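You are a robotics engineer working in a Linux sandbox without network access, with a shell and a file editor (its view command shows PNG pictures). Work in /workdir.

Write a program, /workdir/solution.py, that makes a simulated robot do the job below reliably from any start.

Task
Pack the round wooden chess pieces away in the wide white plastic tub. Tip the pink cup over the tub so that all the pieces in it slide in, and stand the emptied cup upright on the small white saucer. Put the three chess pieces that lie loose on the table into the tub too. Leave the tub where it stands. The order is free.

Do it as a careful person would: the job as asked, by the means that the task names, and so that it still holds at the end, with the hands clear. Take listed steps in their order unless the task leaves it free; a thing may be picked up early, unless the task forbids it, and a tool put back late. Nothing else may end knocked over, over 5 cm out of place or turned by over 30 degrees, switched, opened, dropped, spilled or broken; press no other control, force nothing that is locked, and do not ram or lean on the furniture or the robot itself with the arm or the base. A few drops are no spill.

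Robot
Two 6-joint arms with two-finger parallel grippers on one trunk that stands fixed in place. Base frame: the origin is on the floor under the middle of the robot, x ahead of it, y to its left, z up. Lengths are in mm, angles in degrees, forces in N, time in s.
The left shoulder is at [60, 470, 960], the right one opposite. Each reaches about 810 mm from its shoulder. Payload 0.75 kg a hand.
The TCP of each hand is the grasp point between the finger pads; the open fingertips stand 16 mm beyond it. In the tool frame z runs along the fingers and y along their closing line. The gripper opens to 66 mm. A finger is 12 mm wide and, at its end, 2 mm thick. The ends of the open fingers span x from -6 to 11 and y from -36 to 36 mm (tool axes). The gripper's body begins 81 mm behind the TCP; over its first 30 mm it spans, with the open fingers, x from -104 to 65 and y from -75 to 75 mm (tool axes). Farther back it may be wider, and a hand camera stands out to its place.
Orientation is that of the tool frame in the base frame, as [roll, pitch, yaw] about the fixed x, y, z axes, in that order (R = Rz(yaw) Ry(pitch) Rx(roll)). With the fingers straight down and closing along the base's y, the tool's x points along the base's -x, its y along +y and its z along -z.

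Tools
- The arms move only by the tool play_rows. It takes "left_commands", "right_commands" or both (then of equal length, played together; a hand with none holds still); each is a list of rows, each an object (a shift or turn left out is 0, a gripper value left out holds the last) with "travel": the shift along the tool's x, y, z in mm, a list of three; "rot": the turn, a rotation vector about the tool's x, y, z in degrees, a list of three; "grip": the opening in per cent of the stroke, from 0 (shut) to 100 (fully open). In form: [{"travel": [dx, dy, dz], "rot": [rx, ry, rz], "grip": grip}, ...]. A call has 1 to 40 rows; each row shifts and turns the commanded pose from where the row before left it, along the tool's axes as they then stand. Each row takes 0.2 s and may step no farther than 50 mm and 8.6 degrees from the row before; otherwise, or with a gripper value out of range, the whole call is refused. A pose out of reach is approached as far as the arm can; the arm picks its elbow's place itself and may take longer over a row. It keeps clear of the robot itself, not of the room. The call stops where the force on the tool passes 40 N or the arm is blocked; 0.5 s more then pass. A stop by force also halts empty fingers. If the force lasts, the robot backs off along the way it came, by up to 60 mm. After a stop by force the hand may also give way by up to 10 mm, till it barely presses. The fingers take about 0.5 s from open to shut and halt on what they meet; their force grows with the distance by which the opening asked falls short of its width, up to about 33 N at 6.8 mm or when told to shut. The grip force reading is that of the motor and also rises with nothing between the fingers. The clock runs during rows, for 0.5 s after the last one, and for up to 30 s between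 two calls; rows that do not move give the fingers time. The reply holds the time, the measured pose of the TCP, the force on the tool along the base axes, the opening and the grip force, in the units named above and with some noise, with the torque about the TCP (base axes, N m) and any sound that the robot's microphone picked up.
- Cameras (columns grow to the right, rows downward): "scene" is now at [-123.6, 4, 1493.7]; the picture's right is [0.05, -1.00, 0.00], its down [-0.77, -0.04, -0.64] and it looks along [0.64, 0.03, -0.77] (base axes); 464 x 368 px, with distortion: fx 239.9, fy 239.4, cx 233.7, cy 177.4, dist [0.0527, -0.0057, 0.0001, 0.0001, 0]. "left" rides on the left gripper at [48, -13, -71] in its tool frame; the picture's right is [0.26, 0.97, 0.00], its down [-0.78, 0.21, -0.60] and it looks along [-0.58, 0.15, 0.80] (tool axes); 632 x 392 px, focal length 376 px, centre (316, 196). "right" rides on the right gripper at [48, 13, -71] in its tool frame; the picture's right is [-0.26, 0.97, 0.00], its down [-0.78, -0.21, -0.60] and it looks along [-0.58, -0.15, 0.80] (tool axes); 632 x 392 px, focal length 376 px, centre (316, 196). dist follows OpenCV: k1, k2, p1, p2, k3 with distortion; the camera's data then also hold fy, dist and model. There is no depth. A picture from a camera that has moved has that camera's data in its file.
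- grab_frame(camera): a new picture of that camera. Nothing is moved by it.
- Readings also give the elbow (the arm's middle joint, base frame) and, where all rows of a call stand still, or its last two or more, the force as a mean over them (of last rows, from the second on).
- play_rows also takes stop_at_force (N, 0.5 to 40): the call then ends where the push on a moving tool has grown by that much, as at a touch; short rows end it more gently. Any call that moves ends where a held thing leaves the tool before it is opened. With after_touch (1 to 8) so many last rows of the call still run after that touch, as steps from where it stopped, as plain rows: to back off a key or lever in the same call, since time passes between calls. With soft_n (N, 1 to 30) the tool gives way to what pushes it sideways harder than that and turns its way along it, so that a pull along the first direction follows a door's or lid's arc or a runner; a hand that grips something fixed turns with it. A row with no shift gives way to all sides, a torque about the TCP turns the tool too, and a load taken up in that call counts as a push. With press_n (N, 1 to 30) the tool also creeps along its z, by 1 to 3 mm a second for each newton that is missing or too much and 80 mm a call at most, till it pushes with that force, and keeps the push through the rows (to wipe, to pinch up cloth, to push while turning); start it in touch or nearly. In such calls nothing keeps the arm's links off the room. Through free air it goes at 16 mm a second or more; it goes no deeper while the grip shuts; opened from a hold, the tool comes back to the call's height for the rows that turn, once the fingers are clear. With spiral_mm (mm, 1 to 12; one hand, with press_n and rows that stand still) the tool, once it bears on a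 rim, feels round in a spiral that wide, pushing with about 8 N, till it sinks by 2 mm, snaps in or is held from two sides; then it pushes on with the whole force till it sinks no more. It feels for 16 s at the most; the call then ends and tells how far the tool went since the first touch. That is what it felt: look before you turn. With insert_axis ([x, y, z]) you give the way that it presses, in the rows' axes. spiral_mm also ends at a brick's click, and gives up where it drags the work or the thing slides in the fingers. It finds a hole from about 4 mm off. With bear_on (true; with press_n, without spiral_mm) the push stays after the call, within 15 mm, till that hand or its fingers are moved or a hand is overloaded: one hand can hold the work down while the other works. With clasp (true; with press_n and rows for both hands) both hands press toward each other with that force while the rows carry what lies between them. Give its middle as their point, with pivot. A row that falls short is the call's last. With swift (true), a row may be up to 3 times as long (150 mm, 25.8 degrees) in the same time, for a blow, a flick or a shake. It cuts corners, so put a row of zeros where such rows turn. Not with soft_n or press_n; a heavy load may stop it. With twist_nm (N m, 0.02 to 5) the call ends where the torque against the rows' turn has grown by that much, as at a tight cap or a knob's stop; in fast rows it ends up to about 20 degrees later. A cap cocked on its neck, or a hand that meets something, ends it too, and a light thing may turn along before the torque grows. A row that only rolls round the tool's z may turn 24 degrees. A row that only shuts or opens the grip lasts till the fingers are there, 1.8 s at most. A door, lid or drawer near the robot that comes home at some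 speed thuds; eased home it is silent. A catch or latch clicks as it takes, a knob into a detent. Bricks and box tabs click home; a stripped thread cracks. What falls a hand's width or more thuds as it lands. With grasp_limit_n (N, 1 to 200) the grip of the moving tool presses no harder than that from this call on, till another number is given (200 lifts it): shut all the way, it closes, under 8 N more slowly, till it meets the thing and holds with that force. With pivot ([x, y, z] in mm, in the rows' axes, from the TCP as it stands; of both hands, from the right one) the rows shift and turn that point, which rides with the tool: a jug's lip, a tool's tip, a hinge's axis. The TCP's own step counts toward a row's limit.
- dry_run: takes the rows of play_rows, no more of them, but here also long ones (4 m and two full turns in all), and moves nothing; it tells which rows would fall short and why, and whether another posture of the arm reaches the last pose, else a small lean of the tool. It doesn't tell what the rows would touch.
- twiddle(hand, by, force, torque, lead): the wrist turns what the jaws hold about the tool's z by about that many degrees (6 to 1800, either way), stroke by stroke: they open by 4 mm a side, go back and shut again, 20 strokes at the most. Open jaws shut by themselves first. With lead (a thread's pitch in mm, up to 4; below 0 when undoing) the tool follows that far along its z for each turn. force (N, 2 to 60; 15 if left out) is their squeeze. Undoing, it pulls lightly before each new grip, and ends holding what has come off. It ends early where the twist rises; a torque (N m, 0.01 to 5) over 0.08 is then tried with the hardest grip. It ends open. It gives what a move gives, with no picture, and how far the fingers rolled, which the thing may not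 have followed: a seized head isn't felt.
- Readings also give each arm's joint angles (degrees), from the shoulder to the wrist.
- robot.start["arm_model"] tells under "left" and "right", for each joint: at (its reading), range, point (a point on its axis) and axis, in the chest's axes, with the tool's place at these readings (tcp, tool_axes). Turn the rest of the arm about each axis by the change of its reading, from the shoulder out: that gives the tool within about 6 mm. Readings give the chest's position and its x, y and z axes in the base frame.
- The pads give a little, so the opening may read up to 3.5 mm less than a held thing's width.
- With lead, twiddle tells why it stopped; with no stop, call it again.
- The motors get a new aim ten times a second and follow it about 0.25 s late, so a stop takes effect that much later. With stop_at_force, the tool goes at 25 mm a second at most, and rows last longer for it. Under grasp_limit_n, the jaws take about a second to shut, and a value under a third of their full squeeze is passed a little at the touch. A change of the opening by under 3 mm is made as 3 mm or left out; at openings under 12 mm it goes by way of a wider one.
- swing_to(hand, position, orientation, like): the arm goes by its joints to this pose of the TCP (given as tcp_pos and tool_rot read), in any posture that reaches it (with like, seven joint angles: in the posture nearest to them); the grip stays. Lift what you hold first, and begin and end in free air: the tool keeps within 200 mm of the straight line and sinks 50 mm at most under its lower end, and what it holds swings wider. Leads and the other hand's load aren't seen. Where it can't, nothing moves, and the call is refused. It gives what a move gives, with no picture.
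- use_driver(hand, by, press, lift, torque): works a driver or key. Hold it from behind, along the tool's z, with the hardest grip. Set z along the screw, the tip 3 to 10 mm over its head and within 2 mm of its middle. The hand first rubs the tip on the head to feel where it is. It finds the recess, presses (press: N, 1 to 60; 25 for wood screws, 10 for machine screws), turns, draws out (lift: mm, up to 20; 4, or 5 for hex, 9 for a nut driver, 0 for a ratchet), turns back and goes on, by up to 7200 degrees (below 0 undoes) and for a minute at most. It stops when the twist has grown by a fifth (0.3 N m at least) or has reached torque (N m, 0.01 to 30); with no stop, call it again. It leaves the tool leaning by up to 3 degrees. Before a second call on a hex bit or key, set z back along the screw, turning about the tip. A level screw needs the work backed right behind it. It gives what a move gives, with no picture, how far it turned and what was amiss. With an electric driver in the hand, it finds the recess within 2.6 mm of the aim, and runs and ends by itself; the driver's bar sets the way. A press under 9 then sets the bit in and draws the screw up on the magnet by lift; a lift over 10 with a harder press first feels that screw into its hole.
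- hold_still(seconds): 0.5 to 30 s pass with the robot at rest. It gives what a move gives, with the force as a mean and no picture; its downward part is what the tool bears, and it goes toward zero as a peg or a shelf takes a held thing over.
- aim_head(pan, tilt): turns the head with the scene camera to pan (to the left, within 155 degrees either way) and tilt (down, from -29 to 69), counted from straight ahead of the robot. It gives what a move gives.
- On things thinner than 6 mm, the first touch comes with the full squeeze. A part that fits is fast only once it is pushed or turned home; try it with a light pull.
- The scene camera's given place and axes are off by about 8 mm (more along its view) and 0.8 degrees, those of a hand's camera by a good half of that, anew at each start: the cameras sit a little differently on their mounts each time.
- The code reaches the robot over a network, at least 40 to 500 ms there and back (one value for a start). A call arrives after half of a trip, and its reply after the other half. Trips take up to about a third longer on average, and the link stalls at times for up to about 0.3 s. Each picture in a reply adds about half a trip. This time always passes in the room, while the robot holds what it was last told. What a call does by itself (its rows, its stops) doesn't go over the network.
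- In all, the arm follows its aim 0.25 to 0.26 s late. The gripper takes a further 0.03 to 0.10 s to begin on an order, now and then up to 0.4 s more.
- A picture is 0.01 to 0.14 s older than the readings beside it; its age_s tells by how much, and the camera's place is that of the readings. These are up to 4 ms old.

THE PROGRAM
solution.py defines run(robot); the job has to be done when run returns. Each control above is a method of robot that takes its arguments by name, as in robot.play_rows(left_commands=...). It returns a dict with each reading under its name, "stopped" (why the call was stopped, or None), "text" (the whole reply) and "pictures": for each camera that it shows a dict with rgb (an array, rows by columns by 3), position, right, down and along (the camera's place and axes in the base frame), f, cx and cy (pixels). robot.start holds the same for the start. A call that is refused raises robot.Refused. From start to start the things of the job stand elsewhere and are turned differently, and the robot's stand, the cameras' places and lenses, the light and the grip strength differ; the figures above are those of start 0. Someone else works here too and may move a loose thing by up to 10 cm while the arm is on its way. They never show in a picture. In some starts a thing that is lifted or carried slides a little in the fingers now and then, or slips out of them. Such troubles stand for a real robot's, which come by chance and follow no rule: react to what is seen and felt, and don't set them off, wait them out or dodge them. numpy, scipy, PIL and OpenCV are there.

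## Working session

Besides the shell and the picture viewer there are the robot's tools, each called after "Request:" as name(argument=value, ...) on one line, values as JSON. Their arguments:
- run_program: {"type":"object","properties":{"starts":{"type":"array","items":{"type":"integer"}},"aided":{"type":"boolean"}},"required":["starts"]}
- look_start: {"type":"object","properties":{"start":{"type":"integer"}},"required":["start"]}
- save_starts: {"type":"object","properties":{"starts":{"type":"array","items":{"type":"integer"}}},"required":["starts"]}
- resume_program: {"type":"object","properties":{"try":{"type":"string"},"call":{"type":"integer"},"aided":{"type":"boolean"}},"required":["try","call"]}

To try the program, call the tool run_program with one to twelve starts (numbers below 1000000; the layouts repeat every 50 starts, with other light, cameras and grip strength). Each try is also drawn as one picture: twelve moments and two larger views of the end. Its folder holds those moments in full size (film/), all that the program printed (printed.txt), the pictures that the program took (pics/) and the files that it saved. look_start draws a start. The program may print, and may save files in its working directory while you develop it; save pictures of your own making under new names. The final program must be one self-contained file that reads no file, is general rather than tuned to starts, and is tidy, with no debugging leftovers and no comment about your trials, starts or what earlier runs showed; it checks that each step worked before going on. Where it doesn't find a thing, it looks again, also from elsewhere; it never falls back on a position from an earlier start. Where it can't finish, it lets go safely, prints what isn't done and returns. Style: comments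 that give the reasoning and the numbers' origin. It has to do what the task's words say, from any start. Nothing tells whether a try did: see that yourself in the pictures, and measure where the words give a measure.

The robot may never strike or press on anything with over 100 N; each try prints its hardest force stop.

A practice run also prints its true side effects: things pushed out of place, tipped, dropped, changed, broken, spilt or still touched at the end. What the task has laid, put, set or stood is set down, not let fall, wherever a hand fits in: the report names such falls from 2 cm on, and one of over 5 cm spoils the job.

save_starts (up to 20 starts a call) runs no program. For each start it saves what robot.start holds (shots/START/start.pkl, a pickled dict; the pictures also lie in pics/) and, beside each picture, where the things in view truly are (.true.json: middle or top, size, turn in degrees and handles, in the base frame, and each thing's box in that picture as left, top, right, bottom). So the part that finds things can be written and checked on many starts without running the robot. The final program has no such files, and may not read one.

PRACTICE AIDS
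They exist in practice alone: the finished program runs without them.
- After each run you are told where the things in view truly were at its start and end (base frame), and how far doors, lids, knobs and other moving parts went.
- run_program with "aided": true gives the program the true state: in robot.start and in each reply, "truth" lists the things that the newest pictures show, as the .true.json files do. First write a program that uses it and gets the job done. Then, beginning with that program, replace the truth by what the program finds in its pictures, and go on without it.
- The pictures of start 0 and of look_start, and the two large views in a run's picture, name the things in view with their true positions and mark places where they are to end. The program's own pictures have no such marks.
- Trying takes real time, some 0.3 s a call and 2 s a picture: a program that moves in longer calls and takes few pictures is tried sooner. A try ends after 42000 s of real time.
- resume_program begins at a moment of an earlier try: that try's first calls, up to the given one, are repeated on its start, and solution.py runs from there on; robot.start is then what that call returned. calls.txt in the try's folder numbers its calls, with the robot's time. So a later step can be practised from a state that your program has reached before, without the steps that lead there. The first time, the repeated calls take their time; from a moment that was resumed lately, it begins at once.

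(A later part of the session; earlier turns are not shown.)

```bash
cd /workdir && cat src/c_view.py src/d_world.py
```

```text
# ---------------------------------------------------------------------------------- pictures

class Shape:
    """A round thing's looks, as measured in pictures.

    rings: the (radius, height) pairs that span its outline.
    level: the height of the point on its axis that counts as its place.
    tint: weights of log red, green and blue that lift it above the cream table in any light.
    contrast: the least step in that tint at its edge.
    warmth, shade: the most by which its log red exceeds its blue, and falls short of the table's.
    clean: the least share of its outline that lies on an edge.
    size_error: the spread of its fitted size; inset: pixels by which blur moves its edge inward.
    """

    def __init__(self, name, rings, level, tint, contrast, warmth=0, shade=0, clean=0.8,
                 size_error=0.012, inset=0):
        self.name, self.level, self.tint, self.contrast = name, level, np.float32(tint), contrast
        self.warmth, self.shade, self.clean = warmth, shade, clean
        self.size_error, self.inset = size_error, inset
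        self.radius = max(r for r, _ in rings)
        self.height = max(z for _, z in rings)
        self.points = np.vstack([r * CIRCLE + (z - level) * UP for r, z in rings])


CUP = Shape('cup', [(27.6, 0), (31.9, 50)], level=35, tint=(1, -1.5, 0.5), contrast=0.15,
            warmth=0.78, shade=0.95, inset=0.55)
PIECE = Shape('piece', [(13.3, 0), (15.2, 3), (15.9, 7), (15.2, 11), (13.3, 14)], level=7,
              tint=(0.75, 0, -1), contrast=0.1, warmth=1.15, shade=0.6, clean=0.78, size_error=0.025)
# Of the tub and the saucer only the rim shows white from all sides.
TUB = Shape('tub', [(112, 55), (112, 60)], level=58, tint=(-1, 0, 1.1), contrast=0.035,
            warmth=0.2, shade=0.3, clean=0.68, size_error=0.015)
SAUCER = Shape('saucer', [(38.5, 18.5), (39.5, 21)], level=21, tint=(-1, 0, 1.1), contrast=0.035,
               warmth=0.25, shade=0.25, size_error=0.015)
# Seen from the hand that holds it, the cup shows its rim and, paler than the wall, its floor.
CUP_RIM = Shape('rim', [(31.7, 50)], level=50, tint=CUP.tint, contrast=0.15, clean=0.6)
CUP_FLOOR = Shape('floor', [(24.6, 4)], level=4, tint=(-1, 1.5, 0), contrast=0.1)
CUP_SEAT = 12.0     # how high the cup's foot stands in the saucer's bowl
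TUB_FLOOR = 4.0     # its height; it is flat out to a radius of 60
LOG = np.log(np.arange(256, dtype=np.float32) + 12)     # 12 quiets the grain in the dark


def given_pose(picture):
    left, _, right = np.linalg.svd(np.array([picture[k] for k in ('right', 'down', 'along')]).T)
    return np.array(picture['position'], float), left @ right


def sample(image, pixels):
    return cv2.remap(image, np.ascontiguousarray(pixels, np.float32), None, cv2.INTER_LINEAR,
                     borderMode=cv2.BORDER_CONSTANT, borderValue=(np.nan,) * 3)


class Sighting:
    """An outline fitted in one picture."""

    def __init__(self, shape, view, place, axes, spread, seen, good):
        self.shape, self.place, self.axes = shape, place, axes
        self.settled = place    # its place at the height at which it must be resting
        self.seen = seen        # the share of the outline that is in view
        self.good = good        # the share of that which lies on an edge
        self.vector = (place - view.p) @ view.R
        self.size = shape.radius * view.f[0] / norm(self.vector)
        # On top of the fit's own spread: the shape's size, and the arm's play of about 0.15 deg.
        across = np.hypot(0.0026 * norm(self.vector), 0.012 * shape.radius)
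        self.spread = (view.R.T @ spread @ view.R + np.eye(3) * across**2
                       + np.outer(self.vector, self.vector) * shape.size_error**2)


class View:
    """A picture with its camera's place p and axes R."""

    def __init__(self, picture):
        self.rgb = picture['rgb']
        self.log = cv2.LUT(self.rgb, LOG)
        self.p, self.R = given_pose(picture)
        self.f = np.array([picture['f'], picture.get('fy', picture['f'])])
        self.centre = np.array([picture['cx'], picture['cy']]) - 0.5
        self.k1, self.k2 = picture.get('dist', (0, 0))[:2]
        self.hidden = np.zeros(self.rgb.shape[:2], np.uint8)
        self.tints = {}

    def pixels(self, vectors):
        u = vectors[..., :2] / np.maximum(vectors[..., 2:], 1e-3)
        if self.k1:
            r2 = np.minimum(u[..., :1]**2 + u[..., 1:]**2, 4)
            u = u * (1 + r2 * (self.k1 + self.k2 * r2))
        return u * self.f + self.centre

    def project(self, points):
        return self.pixels((points - self.p) @ self.R)

    def hide(self, points, margin=2):
        """Leave out what a convex body covers; only its part before the camera counts."""
        vectors = (points - self.p) @ self.R
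        front, back = vectors[vectors[:, 2] >= 10], vectors[vectors[:, 2] < 10][:, None]
        if len(front):
            cuts = front + (back - front) * (front[:, 2:] - 10) / (front[:, 2:] - back[..., 2:])
            outline = self.pixels(np.vstack([front, cuts.reshape(-1, 3)]))
            hull = cv2.convexHull(outline.astype(np.int32))
            cv2.fillConvexPoly(self.hidden, hull, 1)
            cv2.polylines(self.hidden, [hull], True, 1, 2 * margin + 1)
            self.tints = {}

    def hide_dark(self):
        dark = np.uint8(self.rgb.max(2) < 60)
        self.hidden |= cv2.dilate(cv2.erode(dark, np.ones((5, 5))), np.ones((11, 11)))
        self.tints = {}

    def tint(self, shape):
        if shape not in self.tints:
            self.tints[shape] = np.where(self.hidden, np.float32(np.nan), self.log @ shape.tint)
        return self.tints[shape]

    def share_in_view(self, shape, place):
        return np.isfinite(sample(self.tint(shape), self.project(shape.points + place)[None])).mean()

    def propose(self, shape, low, high, z):
        """Places between the corners low and high, at height z, with a disc of the shape's tint."""
        step = 2 + 0.05 * shape.radius
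        gap = 6 + 0.11 * shape.radius       # room for the thing's height and a leaning camera
        rim = int((shape.radius + gap) / step) + 2
        nx, ny = (np.subtract(high, low) / step).astype(int) + 1
        x, y = np.meshgrid(low[0] + step * np.arange(-rim, nx + rim),
                           low[1] + step * np.arange(-rim, ny + rim), indexing='ij')
        plane = np.dstack([x, y, np.full_like(x, z)])
        flat = cv2.GaussianBlur(sample(self.tint(shape), self.project(plane)), (3, 3), 0.7)

        def shifted(by):
            i, j = np.round(by[:2] / step).astype(int) + rim
            return flat[i:i + nx, j:j + ny]

        total, seen = np.zeros((2, nx, ny), np.float32)
        for way in CIRCLE[::3]:
            drop = (shifted(way * (shape.radius - gap)) - shifted(way * (shape.radius + gap)))
            drop = np.clip(drop / shape.contrast, -1, 4)
            seen += np.isfinite(drop)
            total += np.nan_to_num(0.9 * np.minimum(drop, 1) + 0.03 * drop)
        score = cv2.blur(total / (0.8 * np.maximum(seen, 8) + 3.2), (3, 3))
        window = np.ones((int(shape.radius / step) * 2 + 1,) * 2, np.uint8)
        i, j = np.nonzero((score == cv2.dilate(score, window)) & (score > 0.55))
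        return plane[i + rim, j + rim][np.argsort(-score[i, j])]

    def fit(self, shape, guess, axes=np.eye(3), lean=2.0):
        """Fit the shape's outline to the edges near a guess; it may lean by about lean degrees."""
        distance = norm(guess - self.p)
        ray = (guess - self.p) / distance
        size = shape.radius * self.f[0] / distance
        prior = np.diag([1 / 60**2] * 3 + [1 / np.radians(lean)**2] * 2)
        prior[:3, :3] += np.outer(ray, ray) / (0.15 * distance)**2
        count = int(np.clip(3 * size, 24, 90))
        every = np.arange(count)
        change = np.zeros(5)        # shift, and lean about the thing's own x and y
        for share in (1, 0.6, 0.3, 0.12, 0, 0):
            reach = max(2, share * size * (0.14 + 5 / shape.radius))
            place = guess + change[:3]
            leaning = axes @ turn(np.degrees([*change[3:], 0]))
            points = shape.points @ leaning.T + place
            if ((points - self.p) @ self.R[:, 2]).min() < 10:
                return None
            # Spread samples evenly along the projected outline.
            pixels = self.project(points)
            hull = cv2.convexHull(pixels.astype(np.float32), returnPoints=False).ravel()
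            ahead = np.roll(hull, -1)
            sides = pixels[ahead] - pixels[hull]
            lengths = norm(sides) + 1e-9
            starts = np.cumsum(lengths) - lengths
            along = every * lengths.sum() / count
            side = np.searchsorted(starts, along, 'right') - 1
            part = ((along - starts[side]) / lengths[side])[:, None]
            points = points[hull[side]] * (1 - part) + points[ahead[side]] * part
            pixels = self.project(points)
            outward = sides[side, ::-1] * [1, -1] / lengths[side, None]
            # Seek the steepest drop across it. To pass over lines printed on the thing, each tint
            # is raised to the highest one farther out, and on a piece cut to that of the wood.
            offsets = np.arange(-int(2 * reach) - 4, int(2 * reach) + 5) * 0.5
            profile = sample(self.tint(shape), pixels[:, None] + offsets[:, None] * outward[:, None])
            inner = profile[:, offsets < -1]
            if shape is PIECE and size > 16 and np.isfinite(inner).any():
                profile = np.minimum(profile, np.nanpercentile(inner, 65))
            profile = np.fmax.accumulate(profile[:, ::-1], 1)[:, ::-1] + 0 * profile
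            drop, offsets = profile[:, :-6] - profile[:, 6:], offsets[3:-3]
            middle = len(offsets) // 2
            seen = np.isfinite(drop[:, middle - 3:middle + 4]).all(1)
            drop = cv2.GaussianBlur(np.nan_to_num(drop), (7, 1), 1.2)
            best = (np.sqrt(drop) * (1 - 0.3 * (offsets / offsets[-1])**2)).argmax(1)
            found = seen & (drop[every, best] > 0.35 * shape.contrast)
            found &= (best > 0) & (best < len(offsets) - 1)
            if found.sum() < 8:
                return None
            best = np.clip(best, 1, len(offsets) - 2)
            before, peak, after = (drop[every, best + i] for i in (-1, 0, 1))
            bend = np.minimum(before - 2 * peak + after, -1e-6)
            miss = shape.inset + offsets[best] + np.clip(0.25 * (before - after) / bend, -0.5, 0.5)
            # A robust least-squares step; the samples count as a dozen of half a pixel each.
            slope = np.stack([((self.project(points + 0.1 * axis) - pixels) * outward).sum(1) * 10
                              for axis in np.eye(3)], 1)
            J = np.c_[slope, np.cross(points - place, slope) @ axes[:, :2]]
            step = np.zeros(5)
            for scale in (reach, reach / 2, reach / 3, reach / 3):
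                weight = found / (1 + ((miss - J @ step) / scale)**2) * 48 / count
                H = J.T @ (J * weight[:, None]) + prior
                step = np.linalg.solve(H, J.T @ (weight * miss) - prior @ change)
            change += step
        good = found & (np.abs(miss - J @ step) < 0.8 + 0.015 * size)
        return Sighting(shape, self, guess + change[:3], leaning, np.linalg.inv(H)[:3, :3],
                        seen.mean(), good.sum() / seen.sum())

    def colours_fit(self, sighting):
        """Whether it has its shape's colour and lies on something light, unlike shadow or floor."""
        shape, place = sighting.shape, sighting.place
        wide = 1.3 + 8 / shape.radius + 2 / sighting.size
        inside, around = (sample(self.log, self.project(place + ring)[None])[0] for ring in (
            np.vstack([0.3 * shape.points, 0.7 * shape.points]), wide * shape.radius * CIRCLE))
        if not (np.isfinite(inside).any() and np.isfinite(around).any()):
            return False
        red, _, blue = np.nanmedian(inside, 0)
        table = np.nanpercentile(around[:, 0], 70)
        return red - blue < shape.warmth and red > table - shape.shade and table > LOG[75]

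    def disc(self, middle, radius, axes=np.eye(3)):
        """The log colours all over a disc."""
        points = np.vstack([radius * share * CIRCLE for share in np.sqrt(np.linspace(0.01, 1, 20))])
        return sample(self.log, self.project(points @ axes.T + middle)[None])[0]

    def fingertip(self, corners):
        """The pixel of the second of a dark finger's corners (camera axes), or None."""
        outline = self.pixels(corners)
        x, y = outline[1].round().astype(int)
        pattern = np.ones((60, 80), np.float32)
        cv2.fillPoly(pattern, [np.int32((outline - [x - 40, y - 15]) * 16)], 0, shift=4)
        left, top = x - 95, max(y - 70, 0)
        light = np.clip(LOG[self.rgb[top:y + 100, left:x + 95].max(2)], LOG[38], LOG[118])
        _, score, _, (i, j) = cv2.minMaxLoc(cv2.matchTemplate(light, pattern, cv2.TM_CCOEFF_NORMED))
        return outline[1] + [left + i + 40 - x, top + j + 15 - y] if score > 0.92 else None


# ------------------------------------------------------------------------------------- world

TABLE_HEIGHT = 730.0                    # of a folding table; refined from the pictures
TABLE_AREA = (170, -470), (800, 470)    # where things are looked for
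DECK_FRONT, DECK_TOP = 175.0, 832.0     # the robot's own deck, as dry_run finds it
DECK = box((-300, DECK_FRONT), (-600, 600), (DECK_TOP - 20, DECK_TOP))
CLOSE = 260.0                           # a hand's camera nearer than this tells places to 2 mm
FINGERTIP = np.array([[16.3, 13, -20], [7.4, 0.4, 16.4], [-2.6, 0, 16], [-8, 0, -20]])

# Where each unknown stands in the fit: joint offsets, camera mounts (shift and turn), the table.
OFFSETS = {'left': slice(0, 6), 'right': slice(6, 12)}
MOUNTS = {'left': slice(12, 18), 'right': slice(18, 24), 'scene': slice(24, 30)}
TABLE = 30


class Thing:
    """A thing at rest. Once it has moved, it counts as a new one."""

    def __init__(self, world, shape, place):
        self.world, self.shape, self.index = world, shape, len(world.x)
        self.height, self.axes = place[2] - world.table, np.eye(3)
        self.seen_closely_by = set()
        self.misses = 0
        world.x = np.r_[world.x, place[:2]]
        world.things.append(self)

    @property
    def place(self):
        return np.r_[self.world.x[self.index:self.index + 2], self.world.table + self.height]

    @property
    def foot(self):
        return self.place - self.shape.level * self.axes[:, 2]

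    @property
    def points(self):
        return self.shape.points @ self.axes.T + self.place


class Shot:
    """A picture, and what the fit takes from it."""

    def __init__(self, camera, picture, arm):
        self.camera, self.picture, self.arm = camera, picture, arm
        self.view = View(picture)
        self.given = p, R = given_pose(picture)
        self.sightings, self.tips, self.packed = [], [], 0
        if arm:
            R = R @ arm.mount[1].T
            self.read = arm.refine(arm.read, p - R @ arm.mount[0], R)

    def things(self, shape):
        return [thing for thing, _, _ in self.sightings if thing.shape is shape]


class World:
    """Where the things are and how the arms and cameras truly sit, fitted to all pictures."""

    def __init__(self, arms):
        self.arms = arms
        self.x = np.zeros(TABLE + 1)
        self.shots, self.things = [], []
        self.packed = []        # the feet of the pieces in the tub
        self.lost_at = {}       # for each shape, where one was last missed
        spread = np.zeros(TABLE + 1)
        spread[MOUNTS['scene']] = 6, 6, 12, 0.7, 0.7, 0.7
        spread[TABLE] = 2
        for name in arms:
            spread[OFFSETS[name]] = 1.3, 0.7, 0.8, 3, 2, 3      # larger toward the wrist
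            spread[MOUNTS[name]] = 4, 4, 8, 0.4, 0.4, 0.4
        self.prior = np.diag(spread**-2)
        for name, arm in arms.items():      # together they shift the TCP by only some millimetres
            shift = arm.twists(arm.read)[2] / 3.5
            self.prior[OFFSETS[name], OFFSETS[name]] += shift.T @ shift
        self.spread = np.linalg.inv(self.prior)

    @property
    def table(self):
        return TABLE_HEIGHT + self.x[TABLE]

    def all(self, shape):
        return [thing for thing in self.things if thing.shape is shape]

    def the(self, shape):
        return next(iter(self.all(shape)), None)

    def forget(self, thing):
        if thing in self.things:
            self.things.remove(thing)
            self.lost_at[thing.shape] = thing.place

    def camera(self, shot):
        """A shot's true camera place and axes, and the arm's twists at that place."""
        (p, R), twists = shot.given, None
        if shot.arm:
            tcp, axes, shift, spin = shot.arm.twists(shot.read + self.x[OFFSETS[shot.camera]])
            p, R, twists = tcp + axes @ shot.arm.mount[0], axes @ shot.arm.mount[1], (tcp, shift, spin)
        mount = self.x[MOUNTS[shot.camera]]
        return p + R @ mount[:3], R @ turn(mount[3:]), twists

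    def predict(self, shot, camera, thing):
        """Where the camera should see a thing, and how that changes with the unknowns."""
        p, R, twists = camera
        vector = (thing.place - p) @ R
        J = np.zeros((3, len(self.x)))
        J[:, MOUNTS[shot.camera]] = np.c_[-np.eye(3), np.radians(cross_matrix(vector))]
        J[:, [thing.index, thing.index + 1, TABLE]] = R.T
        if twists:
            tcp, shift, spin = twists
            J[:, OFFSETS[shot.camera]] = R.T @ (cross_matrix(thing.place - tcp) @ spin - shift)
        return vector, J

    def mount(self, arm):
        """The true place and axes of an arm's camera, in tool axes."""
        (p, R), error = arm.mount, self.x[MOUNTS[arm.name]]
        return p + R @ error[:3], R @ turn(error[3:])

    def from_tool(self, arm, points):
        p, R = self.mount(arm)
        return (points - p) @ R

    def misfits(self, shot):
        """Each measure's miss and Jacobian, in units of its spread."""
        camera = self.camera(shot)
        for thing, vector, whiten in shot.sightings:
            expected, J = self.predict(shot, camera, thing)
            yield whiten @ (vector - expected), whiten @ J
        for point, ray in shot.tips:
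            vector = self.from_tool(shot.arm, point)
            J = np.zeros((3, len(self.x)))
            J[:, MOUNTS[shot.camera]] = np.c_[-np.eye(3), np.radians(cross_matrix(vector))]
            across = np.c_[np.eye(2), -ray] / 0.4       # a fingertip is found to 0.4 mm
            yield -across @ vector, across @ J

    def settle(self):
        """Gauss-Newton steps over all shots; a measure far off the others loses its weight."""
        for doubt in (400, 12, 12):
            H = np.eye(len(self.x)) * 1e-6
            H[:TABLE + 1, :TABLE + 1] = self.prior
            pull = np.zeros(len(self.x))
            pull[:TABLE + 1] = -self.prior @ self.x[:TABLE + 1]
            for shot in self.shots:
                for miss, J in self.misfits(shot):
                    weight = 1 / (1 + miss @ miss / (doubt if shot is self.shots[-1] else 12))
                    H += weight * J.T @ J
                    pull += weight * J.T @ miss
            self.spread = np.linalg.inv(H)
            step = self.spread @ pull
            self.x = self.x + step
            if np.abs(step).max() < 0.3:
                break
        for name, arm in self.arms.items():
            arm.offset = self.x[OFFSETS[name]]

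    def prepare(self, camera, picture):
        """Make a shot of a picture: find the fingertips in it and mask the robot out."""
        arm = self.arms.get(camera)
        shot = Shot(camera, picture, arm)
        view = shot.view
        self.shots.append(shot)
        known_tips = sum(len(other.tips) for other in self.shots if other.camera == camera)
        if arm and arm.width > OPEN - 0.5 and known_tips < 6:
            for side in (-1, 1):
                corners = (FINGERTIP + [0, OPEN / 2, 0]) * [1, side, 1]
                tip = view.fingertip(self.from_tool(arm, corners))
                if tip is not None:
                    shot.tips.append((corners[1], (tip - view.centre) / view.f))
            self.settle()
        view.p, view.R, _ = self.camera(shot)
        view.hide(DECK)
        if arm and arm.load:
            view.hide_dark()        # the drive of shut fingers comes into the picture
        for other in self.arms.values():
            if other is arm:
                for part in arm.parts(shot.read + arm.offset)[0]:
                    view.hide(part, 4)
            else:
                for part in sum(other.parts(other.joints), []):
                    view.hide(part)
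        return shot

    def sight(self, shot, shape):
        """All clear sightings of the shape at rest on the table, the best first."""
        view = shot.view
        view.p, view.R, _ = self.camera(shot)
        z = self.table + shape.level
        guesses = [(thing.place, thing) for thing in self.all(shape)]
        if shape is CUP:
            guesses += [(saucer.foot + (CUP_SEAT + CUP.level) * UP, None) for saucer in self.all(SAUCER)]
        guesses += [(place, None)
                    for place in view.propose(shape, *TABLE_AREA, z)[:12 if shape is PIECE else 3]]
        sightings = []
        for guess, known in guesses:
            if any(norm(guess - other.place) < 0.5 * shape.radius for other in sightings):
                continue
            # On the saucer the cup may stand aslant, which shows only from close by.
            aslant = (guess[2] > z + 5 and norm(guess - view.p) < CLOSE
                      and not (known and known.seen_closely_by))
            axes = known.axes if known else np.eye(3)
            new = view.fit(shape, guess, axes, 15 if aslant else 2)
            if not new or new.good < shape.clean:
                continue
            # Less of a known thing will do; from above the tub, a short clean arc of its rim.
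            if new.seen < (0.45 if not known else 0.09 if new.size > 150 and new.good > 0.95 else 0.3):
                continue
            sure = known and norm(new.place - guess) < shape.radius
            if sure or (shape is PIECE and new.size > 16 and new.good > 0.9) or view.colours_fit(new):
                # Its size must suit its height, which rules out the room behind the table.
                ray = new.place - view.p
                down = max(-ray[2], 1e-6)
                scale = (view.p[2] - guess[2]) / down
                new.settled, new.axes = view.p + scale * ray, new.axes if aslant else axes
                if abs(scale - 1) < 0.1 + 1 / new.size + 0.05 * norm(ray[:2]) / down:
                    sightings.append(new)
        kept = []
        for new in sorted(sightings, key=lambda sighting: -sighting.seen * sighting.good):
            if all(apart(new.settled, other.settled) > shape.radius for other in kept):
                kept.append(new)
        return kept

    def mismatch(self, shot, sighting, thing):
        """How far a sighting lies from a known thing, in squared spreads."""
        expected, J = self.predict(shot, self.camera(shot), thing)
        spread = np.eye(len(self.x)) * 25       # for things that no fit has taken in yet
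        spread[:len(self.spread), :len(self.spread)] = np.minimum(self.spread, 1e4)
        miss = sighting.vector - expected
        return miss @ np.linalg.solve(J @ spread @ J.T + sighting.spread, miss)

    def record(self, shot, sighting, thing=None):
        thing = thing or Thing(self, sighting.shape, sighting.settled)
        thing.axes, thing.misses = sighting.axes, 0
        if norm(sighting.vector) < CLOSE:
            thing.seen_closely_by.add(shot.camera)
        whiten = np.linalg.inv(np.linalg.cholesky(sighting.spread))
        shot.sightings.append((thing, sighting.vector, whiten))

    def see_vessels(self, shot):
        """Note the tub, cup and saucer. There is one of each, so one seen elsewhere has moved."""
        for shape in (TUB, CUP, SAUCER):
            if any(arm.load and arm.load.shape is shape for arm in self.arms.values()):
                continue
            known, sightings = self.the(shape), self.sight(shot, shape)
            if shape is SAUCER:
                sightings = [new for new in sightings if not self.within(shot.view, new, TUB)]
            same = [new for new in sightings if known and self.mismatch(shot, new, known) < 30]
            if same:
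                self.record(shot, same[0], known)
            elif sightings and (not known or self.has_moved(known, sightings[0])):
                self.forget(known)
                self.record(shot, sightings[0])
            if shape is CUP:
                for cup in shot.things(CUP):
                    shot.view.hide(cup.points)
        self.settle()

    @staticmethod
    def has_moved(thing, sighting):
        """Whether a sighting is farther from the thing than a poor fit from that far could be."""
        doubt = (0.1 if sighting.seen > 0.6 else 0.4) * thing.shape.radius + 0.012 * norm(sighting.vector)
        return sighting.seen > 0.3 and apart(sighting.settled, thing.place) > doubt

    def within(self, view, sighting, shape):
        """Whether a sighting lies within the outline of the known thing of that shape."""
        return any(cv2.pointPolygonTest(cv2.convexHull(np.float32(view.project(thing.points))),
                                        tuple(view.project(sighting.place)), False) > 0
                   for thing in self.all(shape))

    def see_pieces(self, shot):
        """Note the loose pieces and those in the tub, and forget those that are plainly gone."""
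        view = shot.view
        unseen = self.all(PIECE)
        for new in self.sight(shot, PIECE):
            misfit = {thing: self.mismatch(shot, new, thing) for thing in unseen}
            nearest = min(misfit, key=misfit.get, default=None)
            if self.within(view, new, TUB):
                if new.size > 12:       # from farther off, a piece's print passes for a piece
                    foot = new.settled + (TUB_FLOOR - PIECE.level) * UP
                    self.packed = [old for old in self.packed if apart(old, foot) > 25] + [foot]
                    shot.packed += 1
            elif nearest and misfit[nearest] < 30:
                unseen.remove(nearest)
                self.record(shot, new, nearest)
            elif new.seen * new.good > (0.6 if new.size > 6 else 0.75) and not self.within(view, new, CUP):
                self.things = [thing for thing in self.things
                               if thing not in unseen or apart(thing.place, new.settled) > 22]
                self.record(shot, new)
        self.settle()
        for vessel in self.all(TUB) + self.all(CUP) + self.all(SAUCER):
            view.hide(np.vstack([vessel.points, 0.55 * vessel.shape.radius * CIRCLE + vessel.foot]))
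            self.things = [thing for thing in self.things if thing.shape is not PIECE
                           or apart(thing.place, vessel.place) > 0.75 * vessel.shape.radius]
        for thing in unseen:
            if not (shot.arm and shot.arm.load) and view.share_in_view(PIECE, thing.place) == 1:
                thing.misses += 1
                if thing.misses >= 2 or norm(thing.place - view.p) < 200:
                    self.forget(thing)

    def see_hold(self, shot):
        """Measure how the cup sits in the fingers now. Tells whether it is seen to be empty."""
        load, view = shot.arm.load, View(shot.picture)
        view.p, view.R = self.mount(shot.arm)
        axis = load.axes[:, 2]
        guess = load.place + (CUP_RIM.level - CUP.level) * axis
        for slid in ((0, 0, 0), (0, 0, 10), (-10, 0, 0), (10, 0, 0), (0, 0, -10)):
            rim = view.fit(CUP_RIM, guess + slid, load.axes)
            if rim and rim.good > CUP_RIM.clean:
                break
        else:
            return False
        floor = view.fit(CUP_FLOOR, rim.place + (CUP_FLOOR.level - CUP_RIM.level) * axis, load.axes)
        if floor and floor.good > CUP_FLOOR.clean:
            axis = unit(rim.place - floor.place)
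        load.place, load.axes = rim.place + (CUP.level - CUP_RIM.level) * axis, upright(axis).T
        # Pink has no more green than blue; wood has a quarter more.
        _, green, blue = view.disc(rim.place, 0.9 * CUP_RIM.radius, load.axes).T
        return np.nanpercentile(green - blue, 97) < 0.12
```

```bash
cd /workdir && cat src/e_plan.py
```

```text
# ---------------------------------------------------------------------------------- planning

# The tool's tilt when it takes the cup, the best first: steeper, the pour needs a rising hand;
# flatter, the bracket under the hand nears the table.
CUP_TILTS = (46, 36, 54)
CUP_WIDTH = 58.0        # the opening that holds it
CUP_TIP = 126.0         # the cup's wall then slopes by 41 degrees, well over wood's friction
CUP_CARRY = 116.0       # the TCP's height at which the cup's foot is 2 cm over the tub's rim
# The TCP from its place at the cup: the fingers just clear of it, so that they come and go
# from the side and not past its rim; and higher, with all of the cup in the picture.
BESIDE_CUP, OVER_CUP = np.array([-48.0, 0, 18]), np.array([-50.0, 0, 70])

Plan = namedtuple('Plan', 'cost arm path')


def hand_points(width):
    """Points all over the hand, in tool axes; the first eight are the fingertips' corners."""
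    left, right = fingers(width)
    tips, roots = np.vstack([left[:4], right[:4]]), np.vstack([left[4:], right[4:]])
    return np.vstack([tips + share * (roots - tips) for share in np.linspace(0, 1, 5)] + [BODY])


def rows_needed(start, q):
    """About how many rows a move takes, which is the unit of all costs."""
    return np.abs((q - start) / [12, 10, 12, 18, 18, 22]).max(-1)


def cheapest(plans):
    return min(filter(None, plans), key=lambda plan: plan.cost, default=None)


def letting_go(load):
    """The opening that frees a load."""
    return min(load.width + 14, OPEN)


class Planner:
    """Chooses among many ways of doing a step the one that is in reach, clear and short."""

    def __init__(self, world):
        self.world = world

    def clearance(self, arm, q, load=None, spare=(), touch_down=False):
        """The hand's and its load's least distance from the table, the deck and the things.

        The things in spare don't count; with touch_down, fingertips and load may meet the table.
        """
        world = self.world
        local = hand_points(letting_go(load) if load else OPEN)
        low = np.arange(len(local)) < 8
        if load:
            local, low = np.vstack([local, load.points]), np.r_[low, [True] * len(load.points)]
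        gaps = []
        for joints in (q - arm.offset, q):      # the robot guards its deck by the read pose
            p, R = arm.pose(joints)
            x, y, z = np.moveaxis(R @ local.T + p[..., None], -2, 0)
            gaps.append(np.maximum(x - DECK_FRONT, z - DECK_TOP))
        gaps.append(z - world.table + 30 * (low & touch_down))
        standing = [(thing.shape, thing.foot) for thing in world.things if thing not in spare]
        for shape, foot in standing + [(PIECE, foot) for foot in world.packed]:
            r, h = np.hypot(x - foot[0], y - foot[1]), z - foot[2]
            gap = np.maximum(r - shape.radius, h - shape.height)
            if shape is TUB:        # its wall flares from radius 62 inside and 75 outside
                gap = np.max([gap, 0.8 * (62 + 0.75 * h - r), 0.85 * (r - 75 - 0.62 * h)], 0)
            gaps.append(gap)
        return np.min(gaps, (0, -1))

    def choose(self, arm, start, stages, cost, least, **checks):
        """The best of many candidates, each a row of tool poses (stages) to be gone through."""
        path = np.stack([arm.solve(p, R) for p, R in stages], 1)
        read = path - arm.offset
        room = np.minimum(read - arm.limits[0], arm.limits[1] - read).min((1, 2))
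        bend = read[..., 4].min(1)      # a nearly straight wrist has to whirl for a small move
        step = np.abs(np.diff(path, axis=1)).max((1, 2), initial=0)
        cost = (cost + rows_needed(start, path[:, 0]) + 3 * ~beside(start, path[:, 0])
                + 0.5 * rows_needed(path[:, :-1], path[:, 1:]).sum(1)
                + 0.1 * np.maximum(25 - bend, 0) + 0.2 * np.maximum(15 - room, 0))
        numbers = np.flatnonzero((room > 4) & (bend > 10) & (step < 60))
        numbers = numbers[np.argsort(cost[numbers])]
        best = None
        for first in range(0, len(numbers), 40):
            batch = numbers[first:first + 40]
            if best and (best.cost <= cost[batch[0]] or first >= 160):
                break
            gap = self.clearance(arm, path[batch], **checks).min(1)
            total = np.where(gap > least, cost[batch] + 0.4 * np.maximum(18 - gap, 0), np.inf)
            if np.isfinite(total.min()):
                best = cheapest([best, Plan(total.min(), arm, path[batch[total.argmin()]])])
        return best

    def route(self, arm, start, goal):
        """Postures to pass from start to goal, rising no higher than it takes to be clear."""
        shares = np.linspace(0, 1, 15)
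        options = []
        for rise, fall in sorted(zip(*grid(*[(0, 45, 90, 150)] * 2)), key=sum):
            a, b = arm.shifted(start, rise * UP), arm.shifted(goal, fall * UP)
            path = [a] * bool(rise) + [b] * bool(fall) + [goal]
            gap = self.clearance(arm, a + shares[:, None] * (b - a), arm.load)
            # Near its ends a route may be as tight as they are, but it has to widen from there.
            need = np.minimum(22, np.minimum(gap[0] + 100 * shares, gap[-1] + 100 * (1 - shares)) - 2)
            if beside(start, goal) or (np.all(gap >= need) and gap[2:-2].min() > 12):
                return path
            options.append((gap[1:-1].min(), path))
        return max(options, key=lambda option: option[0])[1]

    def pick(self, arm, piece, avoid=()):
        """Hover over a piece, come near and grip it, best not along the closing lines in avoid."""
        heading, tilt = grid(np.arange(0, 360, 15), (0, -12, 12, -24, 24, -36, 36, -45, 45))
        R = aim(heading, tilt)
        # The fingertips just reach the table, and the pads' middle line goes through the piece's.
        p = piece.foot + (0.5 - (R[:, 2] @ FINGER[:2].T).min(1))[:, None] * UP
        along = (p[:, 2] - piece.place[2]) / -R[:, 2, 2]
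        p -= (along[:, None] * R[..., 2] + 2.5 * R[..., 0]) * [1, 1, 0]
        cost = np.abs(tilt) / 6 + sum(8 * (R[..., 1] @ line)**2 for line in avoid)
        stages = [(p - 45 * R[..., 2] + 8 * R[..., 0], R), (p - 20 * R[..., 2], R), (p, R)]
        return self.choose(arm, arm.goal, stages, cost, 3, spare=[piece], touch_down=True)

    def put(self, arm, start, load, feet, cost):
        """Hover over one of the feet, come near and hold the piece just above it."""
        spot, heading, tilt = grid(np.arange(len(feet)), np.arange(0, 360, 20), np.arange(-24, 43, 6))
        R = aim(heading, tilt)
        lowest = (R[:, 2] @ np.vstack([FINGER[:2], load.points]).T).min(1)
        p = feet[spot] - R @ load.place * [1, 1, 0] + (3.5 - lowest)[:, None] * UP
        return self.choose(arm, start, [(p + 78 * UP, R), (p + 22 * UP, R), (p, R)],
                           cost[spot] + np.abs(tilt - load.tilt) / 4, 2, load=load, touch_down=True)

    def tub_spots(self):
        """Spots on the tub's flat floor, or at a pinch on a piece there, and their costs.

        An arm that is stretched out has to tilt its hand, which then fits in at few spots only.
        """
        packed = self.world.packed
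        rings = np.vstack([30 * CIRCLE[::4], 18 * CIRCLE[2::4], [0, 0, 0]])
        feet = self.world.the(TUB).foot + TUB_FLOOR * UP + rings
        cost = (30 - norm(rings)) / 8       # a piece in the middle would be in the way of the others
        cost += sum(np.maximum(44 - apart(feet, foot), 0) / 2 for foot in packed)
        return (np.vstack([feet] + [foot + PIECE.height * UP for foot in packed]),
                np.r_[cost, [12] * len(packed)])

    def table_spots(self, load):
        """Spots of bare table that both arms reach, for handing a thing over, and their costs."""
        world = self.world
        feet = box(np.arange(300, 451, 37.5), np.arange(-200, 201, 40), [world.table])
        cost = apart(feet, np.array([340, 0, 0])) / 25
        for thing in world.things:
            cost += np.maximum(thing.shape.radius + load.shape.radius + 60 - apart(feet, thing.foot), 0)
        view = next(shot.view for shot in world.shots if shot.camera == 'scene')
        for i, foot in enumerate(feet):     # whatever else lies there shows in colour
            red, _, blue = view.disc(foot, load.shape.radius + 20).T
            cost[i] += 10 * min(np.nan_to_num(np.std(red - blue), nan=1), 0.3) / 0.3
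        best = np.argsort(cost)[:12]
        return feet[best], cost[best]

    def take_cup(self, arm, cup, tilt, side):
        """Look at the cup, come near, put the fingers round it and lift it.

        With the camera on top, the last joint is at its stop when the hand points straight away
        from the shoulder. So the hand points to one side of that, and stays there till the pour.
        """
        heading = heading_of(cup.place - arm.shoulder) + side * np.arange(3, 120, 6)
        R = cup.axes @ aim(heading, tilt, 180)
        p = np.tile(cup.place, (len(R), 1))
        over, near = (p + cup.axes @ about(2, heading) @ shift for shift in (OVER_CUP, BESIDE_CUP))
        stages = [(over, R), (near, R), (p, R), (p + 45 * UP, R)]
        return self.choose(arm, arm.goal, stages, 0, 4, spare=[cup])

    def pour(self, arm, start, load, tip=CUP_TIP):
        """Carry the cup upright over the tub (four stages) and roll it over there (seven).

        The pieces leave toward the hand and land some 6 cm behind the TCP. So the TCP goes past
        the tub's middle, which also lets the hand dip into the tub and shortens their fall.
        """
        tub = self.world.the(TUB)
        p, R = arm.pose(start)
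        p, facing, tilt = np.r_[p[:2], tub.foot[2] + CUP_CARRY], heading_of(R[:, 2]), -load.tilt
        turned, way, height, past = grid(np.arange(-96, 97, 12), (-1, 1), (98, 112, 126, 140),
                                         (50, 32, 15))
        ahead = about(2, facing + turned)[..., 0]
        last = tub.foot + past[:, None] * ahead + height[:, None] * UP
        first = tub.foot + (past[:, None] - 50) * ahead + CUP_CARRY * UP    # the wrist stays put
        stages = [(p + share * (first - p), aim(facing + share * turned, tilt, 180))
                  for share in np.linspace(0, 1, 4)]
        stages += [(first + share * (last - first),
                    aim(facing + turned, tilt + (tip - 2 * tilt) * share, 180 + 170 * way * share))
                   for share in np.linspace(0, 1, 8)[1:]]
        return self.choose(arm, start, stages, height / 8 - past / 6, 10, load=load,
                           spare=self.world.all(CUP))

    def stand(self, arm, start, load, feet, cost):
        """Hover with the cup over one of the feet, come near, set it down, back off and rise."""
        spot, heading = grid(np.arange(len(feet)), np.arange(0, 360, 6))
        R = about(2, heading) @ upright(load.axes[:, 2])
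        # Aimed a little too low, the upright cup centres the saucer's bowl under itself.
        p = feet[spot] + (CUP.level - 2) * UP - R @ load.place
        back, over = (p + about(2, heading) @ shift for shift in (BESIDE_CUP, OVER_CUP + 14 * UP))
        stages = [(p + 45 * UP, R), (p + 14 * UP, R), (p, R), (back, R), (over, R)]
        return self.choose(arm, start, stages, cost[spot], 3, load=load, touch_down=True,
                           spare=self.world.all(CUP) + self.world.all(SAUCER))

    def saucer_spot(self):
        return self.world.the(SAUCER).foot[None] + CUP_SEAT * UP, np.zeros(1)

    def look_at(self, arm, target):
        """A pose from which the hand's camera has the target above the fingers in its picture."""
        heading, tilt, distance = grid(np.arange(0, 360, 20), (-36, -18, 0, 18), (250, 330))
        R = aim(heading, tilt)
        sight = R @ arm.mount[1] @ unit(np.array([0, -0.2, 1]))
        p = target - distance[:, None] * sight - R @ arm.mount[0]
        return self.choose(arm, arm.goal, [(p, R)], 6 * sight[:, 2], 40)

    @staticmethod
    def rest(arm):
        """Out at the arm's own side, clear of the scene camera's view, facing the table."""
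        side = np.sign(arm.shoulder[1])
        return arm.solve(arm.shoulder + [270, -70 * side, 50], aim(-70 * side, 0))
```

```bash
cd /workdir && cat src/f_job.py; cat debug_tail.py
```

```text
# --------------------------------------------------------------------------------------- job

LOOSE_PIECES = 3
PIECE_WIDTH = 30.0      # the opening that holds a piece
CUP_FORCE = 12          # N: some twenty times the weight of the filled cup, and easy on its wall
HAND_OVER = 30          # the cost of setting a thing down for the other arm


class Stopped(Exception):
    """A move ended before its last row, or the hand has lost its load."""


class CannotGoOn(Exception):
    """There is no way to do the next step."""


class Job:
    def __init__(self, robot):
        self.robot = robot
        self.arms = [Arm(name, robot.start) for name in ('left', 'right')]
        self.world = World({arm.name: arm for arm in self.arms})
        self.plan = Planner(self.world)
        self.active = self.arms[0]
        self.put_away = 0           # loose pieces known to be in the tub
        self.searched = False       # whether the whole table was searched for pieces in vain
        self.failed_grips = []
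        self.pours = 0
        self.tipped = False         # whether the last pour is yet to be found wanting
        self.emptied = False
        shots = [self.world.prepare(camera, robot.start['pictures'][camera])
                 for camera in ('scene', 'left', 'right')]
        for see in (self.world.see_vessels, self.world.see_pieces):
            for shot in shots:
                see(shot)

    # Moving. Rows are queued and played only when a reading or picture is needed, in few calls.

    def other(self, arm):
        return self.arms[arm is self.arms[0]]

    def holder(self):
        return next((arm for arm in self.arms if arm.load), None)

    def travel(self, arm, q, pace=None):
        """Queue a clear route; an empty hand opens on the way."""
        for via in self.plan.route(arm, arm.goal, q):
            arm.move(via, pace or (CARRY if arm.load else FREE), None if arm.load else 100)

    def park(self, arm):
        if not (arm.load or beside(arm.goal, self.plan.rest(arm))):
            self.travel(arm, self.plan.rest(arm))

    def use(self, arm):
        self.active = arm
        self.park(self.other(arm))

    def give_way(self):
        """Let the working arm wait for as many rows as the other needs to get out of its way."""
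        arm = self.active
        middles = []
        for each in (arm, self.other(arm)):
            p, R = each.pose(np.array([each.joints] + [row.joints for row in each.queue]))
            middles.append(p - 100 * R[..., 2])
        mine, theirs = middles
        need = min(230, norm(mine[0] - theirs[0]) - 5)      # two hands' widths
        rows = np.arange(len(mine) + len(theirs))
        for wait in range(len(theirs)):
            if norm(mine.take(rows - wait, 0, mode='clip') - theirs.take(rows, 0, mode='clip')).min() > need:
                break
        if arm.queue:
            arm.queue[:0] = [Row(arm.command, None, arm.joints)] * wait

    def play(self, **options):
        """Play all queued rows, and check that they ran and that the hands kept their loads."""
        self.give_way()
        while any(arm.queue for arm in self.arms):
            count = min(max(len(arm.queue) for arm in self.arms), 40)
            commands = {arm.name + '_commands': arm.take_rows(count) for arm in self.arms if arm.queue}
            if any(norm(row['travel']) > 49.9 or norm(row['rot']) > 8.55
                   for rows in commands.values() for row in rows):
                options['swift'] = True
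            reply = self.robot.play_rows(**commands, **options)
            trouble = reply['stopped'] or next((key for key in reply if 'out of reach' in key), None)
            for arm in self.arms:
                arm.take_reading(reply)
                if trouble:
                    arm.drop_rows(reply['stopped'])
                if arm.load and arm.width < arm.load.width - 7:
                    trouble = self.note_slip(arm)
                elif arm.load and arm.width > letting_go(arm.load) - 3:
                    arm.load = None
            if trouble:
                raise Stopped(trouble)

    def note_slip(self, arm):
        shape, below = arm.load.shape, np.r_[arm.pose(arm.joints)[0][:2], self.world.table]
        arm.load, arm.queue = None, []
        self.world.lost_at[shape] = below
        if shape is PIECE and apart(below, self.world.the(TUB).foot) < TUB.radius - 2 * PIECE.radius:
            self.put_away += 1      # well within the rim; the last look round would show if not
        return f'the {shape.name} slipped out of the {arm.name} hand'

    def recover(self):
        """After a stop, free the fingers of an empty hand and draw back from the table."""
        for arm in self.arms:
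            p, R = arm.pose(arm.goal)
            if not arm.load and arm.width < OPEN - 1:
                arm.stay(100)
            if p[2] < self.world.table + 100:
                arm.move(arm.shifted(arm.goal, 50 * unit(UP - R[:, 2] * (arm.load is None))), GENTLE)

    def grip(self, arm, thing, width, **options):
        """Shut the fingers, and tell whether they hold a thing of about that width."""
        arm.stay()
        arm.stay(0)
        self.play(**options)
        if abs(arm.width - width) > 6:
            arm.stay(100)
            return False
        arm.load = Load(thing, *arm.pose(arm.joints), arm.width)
        self.world.forget(thing)
        return True

    # Looking

    def look(self, camera):
        self.play()
        shot = self.world.prepare(camera, self.robot.grab_frame(camera=camera)['pictures'][camera])
        self.world.see_vessels(shot)
        self.world.see_pieces(shot)
        return shot

    def confirm(self, shape, *cameras):
        """Look with one camera after another till one shows where the thing is now."""
        any(self.look(camera).things(shape) for camera in cameras)

    def viewpoints(self, hint):
        """Bring one camera after another to bear, from the quickest look to a sweep of the table."""
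        spots = box((300, 470, 640), (-300, -100, 100, 300), [self.world.table])
        yield 'scene'
        if hint is not None:
            spots = spots[np.argsort(apart(spots, hint))]
            yield from self.point_at(hint)
        for arm in self.arms:
            self.park(arm)
        yield from ('scene', 'left', 'right')
        for spot in spots:
            yield from self.point_at(spot)

    def point_at(self, target):
        plan = cheapest(self.plan.look_at(arm, target) for arm in self.arms)
        if plan:
            self.use(plan.arm)
            self.travel(plan.arm, plan.path[0])
            yield plan.arm.name

    def find(self, shape):
        """The tub, cup or saucer, searched for if its place isn't known."""
        cameras = self.viewpoints(self.world.lost_at.get(shape))
        while not self.world.the(shape):
            camera = next(cameras, None)
            if camera is None:
                raise CannotGoOn(f'the {shape.name} is nowhere to be seen')
            self.look(camera)
        return self.world.the(shape)

    def find_piece(self):
        """Search for a missing piece; one that slipped out of the hand may be in the tub."""
        for camera in self.viewpoints(self.world.lost_at.get(PIECE)):
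            self.put_away = max(self.put_away, self.look(camera).packed)
            if self.world.all(PIECE) or self.put_away >= LOOSE_PIECES:
                return
        self.searched = True

    def approach(self, thing, plan_for):
        """Go to the first stage of a plan for a thing and look, till it is seen to lie still.

        Someone may be moving it, so it has to be where it was at the look before.
        Gives the thing and the plan for it, or None if either is lost.
        """
        still = False
        for _ in range(10):
            plan = plan_for(thing)
            if not plan:
                break
            arm, before = plan.arm, thing.place
            self.use(arm)
            if not beside(arm.goal, plan.path[0]) or arm.width < OPEN - 1:
                self.travel(arm, plan.path[0])
            elif still:
                return thing, plan
            found = min(self.look(arm.name).things(thing.shape), default=None,
                        key=lambda seen: apart(seen.place, before))
            if not found or apart(found.place, before) > 130:
                self.world.forget(thing)
                break
            still, thing = found is thing and apart(found.place, before) < 6, found
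        return None, None

    # The loose pieces

    def pieces_step(self):
        """Do the next step with the loose pieces; False if there is none."""
        if self.holder():
            self.put_piece(self.holder())
        elif self.world.all(PIECE):
            self.pick_piece()
        elif self.put_away < LOOSE_PIECES and not self.searched:
            self.find_piece()
        else:
            return False
        return True

    def pick_piece(self):
        self.find(TUB)
        pick = partial(self.plan.pick, avoid=self.failed_grips)
        options = []
        for arm in self.arms:
            plans = {piece: plan for piece in self.world.all(PIECE) if (plan := pick(arm, piece))}
            if plans:
                piece = min(plans, key=lambda piece: plans[piece].cost)
                cost, _, path = plans[piece]
                load = Load(piece, *arm.pose(path[-1]), PIECE_WIDTH)
                put = self.plan.put(arm, path[0], load, *self.plan.tub_spots())
                options.append((cost + (min(put.cost, HAND_OVER) if put else 2 * HAND_OVER), arm, piece))
        if not options:
            raise CannotGoOn('no hand gets at the loose pieces')
        _, arm, piece = min(options, key=lambda option: option[0])
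        piece, plan = self.approach(piece, partial(pick, arm))
        if piece:
            hover, near, grasp = plan.path
            arm.move(near, CARRY)
            arm.move(grasp, GENTLE)
            if self.grip(arm, piece, PIECE_WIDTH):
                self.failed_grips = []
                arm.move(arm.shifted(near, 20 * UP), CARRY)
            else:
                self.failed_grips.append(arm.pose(grasp)[1][:, 1])
                arm.move(hover, CARRY)

    def put_piece(self, arm, aside=False):
        """Set the piece down in the tub, or else on the table where the other arm reaches it."""
        load, world = arm.load, self.world
        spots = partial(self.plan.table_spots, load) if aside else self.plan.tub_spots
        for looked in (False, True):
            plan = self.plan.put(arm, arm.goal, load, *spots())
            if not plan and aside:
                raise CannotGoOn('there is no free spot for a piece')
            if not plan:
                return self.put_piece(arm, aside=True)
            if not beside(arm.goal, plan.path[0]):
                self.travel(arm, plan.path[0])
            if not (looked or aside):
                self.confirm(TUB, arm.name, self.other(arm).name)
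        above, near, down = plan.path
        arm.move(near, CARRY)
        arm.move(down, GENTLE)
        arm.stay()
        arm.stay(100 * letting_go(load) / OPEN)
        self.play()
        p, R = arm.pose(arm.joints)
        foot = np.r_[(p + R @ load.place)[:2], world.table]
        if aside:
            Thing(world, PIECE, foot + PIECE.level * UP)
        else:
            world.packed.append(foot + TUB_FLOOR * UP)
            self.put_away += 1
        arm.load = None
        arm.move(near, GENTLE)
        arm.move(above, CARRY)

    # The cup

    def cup_stands(self):
        """Whether the cup was seen from close by to stand upright in the saucer's bowl."""
        cup, saucer = self.world.the(CUP), self.world.the(SAUCER)
        return bool(cup and saucer and cup.seen_closely_by and apart(cup.foot, saucer.foot) < 12
                    and cup.axes[2, 2] > np.cos(np.radians(7)))

    def cup_step(self):
        """Do the next step with the cup; False if there is none."""
        arm = self.holder()
        if arm and self.tipped:
            self.stand_cup(arm)
        elif arm:
            self.pour(arm)
        elif not (self.tipped and self.cup_stands()):
            self.take_cup()
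        else:
            return False
        return True

    def cup_options(self, cup, tilt):
        """For each arm and side: the cost of the whole errand, and how to take and stand the cup."""
        for arm in self.arms:
            for side in (-1, 1):
                take = partial(self.plan.take_cup, arm, tilt=tilt, side=side)
                plan = take(cup)
                if not plan:
                    continue
                cost, load = plan.cost, Load(cup, *arm.pose(plan.path[2]), CUP_WIDTH)
                if not self.tipped:
                    plan = self.plan.pour(arm, plan.path[-1], load)
                    cost += plan.cost if plan else 10 * HAND_OVER
                stand = plan and self.plan.stand(arm, plan.path[min(6, len(plan.path) - 1)], load,
                                                 *self.plan.saucer_spot())
                yield cost + (stand.cost if stand else 5 * HAND_OVER), take, stand

    def take_cup(self):
        saucer, _, cup = self.find(SAUCER), self.find(TUB), self.find(CUP)
        options = []
        for tilt in CUP_TILTS:
            if not any(stand for _, _, stand in options):
                options += self.cup_options(cup, tilt)
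        if not options:
            raise CannotGoOn('no hand gets at the cup')
        _, take, stand = min(options, key=lambda option: option[0])
        if stand and stand.arm.name not in saucer.seen_closely_by and apart(cup.foot, saucer.foot) > 60:
            # The held cup will hide the saucer. So look at it now, in the posture in which the
            # cup will be set down, for the arm's errors are then the same.
            arm, place = stand.arm, saucer.place
            if not self.approach(saucer, lambda seen: Plan(0, arm, [
                    arm.shifted(stand.path[-1], seen.place - place)]))[0]:
                return
        cup, plan = self.approach(self.find(CUP), take)
        if cup and not (self.tipped and self.cup_stands()):
            _, near, grasp, lifted = plan.path
            plan.arm.move(near, CARRY)
            plan.arm.move(grasp, GENTLE)
            if self.grip(plan.arm, cup, CUP_WIDTH, grasp_limit_n=CUP_FORCE):
                plan.arm.move(lifted, GENTLE)
            else:
                plan.arm.move(near, GENTLE)

    def pour(self, arm):
        tip = CUP_TIP + 12 * min(self.pours, 1)     # steeper for what stayed behind
        for looked in (False, True):
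            plan = (self.plan.pour(arm, arm.goal, arm.load, tip)
                    or self.plan.pour(arm, arm.goal, arm.load))
            if not plan:
                return self.stand_cup(arm, aside=True)
            for q in plan.path[3:4] if beside(arm.goal, plan.path[3]) else plan.path[:4]:
                arm.move(q, CARRY)
            if not looked:
                self.world.see_hold(self.look(arm.name))
        for q in plan.path[4:]:
            arm.move(q, CARRY)
        for _ in range(3):      # the arm trails by a row, and the pieces slide out within two
            arm.stay()
        for q in plan.path[-3:5:-2]:    # back till the cup would keep what it may still hold
            arm.move(q, FREE)
        self.pours += 1
        self.tipped = True

    def stand_cup(self, arm, aside=False):
        """Stand the cup on the saucer, or else on the table where the other arm reaches it."""
        load, world = arm.load, self.world
        spots = partial(self.plan.table_spots, load) if aside else self.plan.saucer_spot
        for looked in (False, True):
            plan = self.plan.stand(arm, arm.goal, load, *spots())
            if not plan and aside:
                raise CannotGoOn('there is no free spot for the cup')
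            if not plan:
                return self.stand_cup(arm, aside=True)
            if not beside(arm.goal, plan.path[0]):
                self.travel(arm, plan.path[0])
            if not looked:
                if not aside:
                    self.confirm(SAUCER, self.other(arm).name, 'scene')
                self.emptied = world.see_hold(self.look(arm.name))
                if self.tipped and not self.emptied and self.pours < 3:
                    self.tipped = False
                    return None
        _, near, down, back, clear = plan.path
        arm.move(near, GENTLE)
        self.play()
        arm.move(down, GENTLE, creep=True)
        arm.stay()
        arm.stay(100)
        arm.move(back, GENTLE)
        arm.move(clear, CARRY)
        self.look(arm.name)
        return None

    # The whole

    def persist(self, step, most):
        """Repeat a step till it has nothing left to do, drawing back after each stop."""
        for _ in range(most):
            try:
                if not step():
                    return
            except Stopped as why:
                print('Stopped:', why)
                self.recover()
            except CannotGoOn as why:
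                print('Stuck:', why)
                return

    def let_go(self):
        """Set down what a hand still holds; False if there is nothing."""
        arm = self.holder()
        if arm:
            (self.put_piece if arm.load.shape is PIECE else self.stand_cup)(arm, aside=True)
        return bool(arm)

    def look_over(self):
        """With the hands clear, look for anything that has fallen or been moved."""
        for arm in self.arms:
            self.park(arm)
        self.look('scene')
        self.look(self.active.name)

    def undone(self):
        missing = max(LOOSE_PIECES - self.put_away, len(self.world.all(PIECE)))
        return [text for text, is_so in (
            (f'{missing} loose piece(s) not in the tub', missing > 0),
            ('the cup is not seen to be emptied', not self.emptied),
            ('the cup is not seen to stand upright on the saucer', not self.cup_stands())) if is_so]


def run(robot):
    job = Job(robot)
    for _ in range(3):
        for step, most in ((job.pieces_step, 20), (job.let_go, 3), (job.cup_step, 14),
                           (job.let_go, 3), (job.look_over, 3)):
            job.persist(step, most)
        if not job.undone():
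            print('Done.')
            return
    print('Not done:', '; '.join(job.undone()))


import pickle, time, traceback
np.set_printoptions(suppress=True, precision=1, linewidth=170)
class Tracer:
    def __init__(s, robot):
        s.r = robot; s.start = robot.start; s.Refused = robot.Refused; s.log = [('start', None, robot.start)]
    def __getattr__(s, name):
        def call(**k):
            o = getattr(s.r, name)(**k); s.log.append((name, k, o)); return o
        return call
_run = run
def run(robot):
    t = Tracer(robot)
    try: _run(t)
    except Exception: print(traceback.format_exc()[-900:])
    finally: pickle.dump(t.log, open('log.pkl', 'wb'))
```

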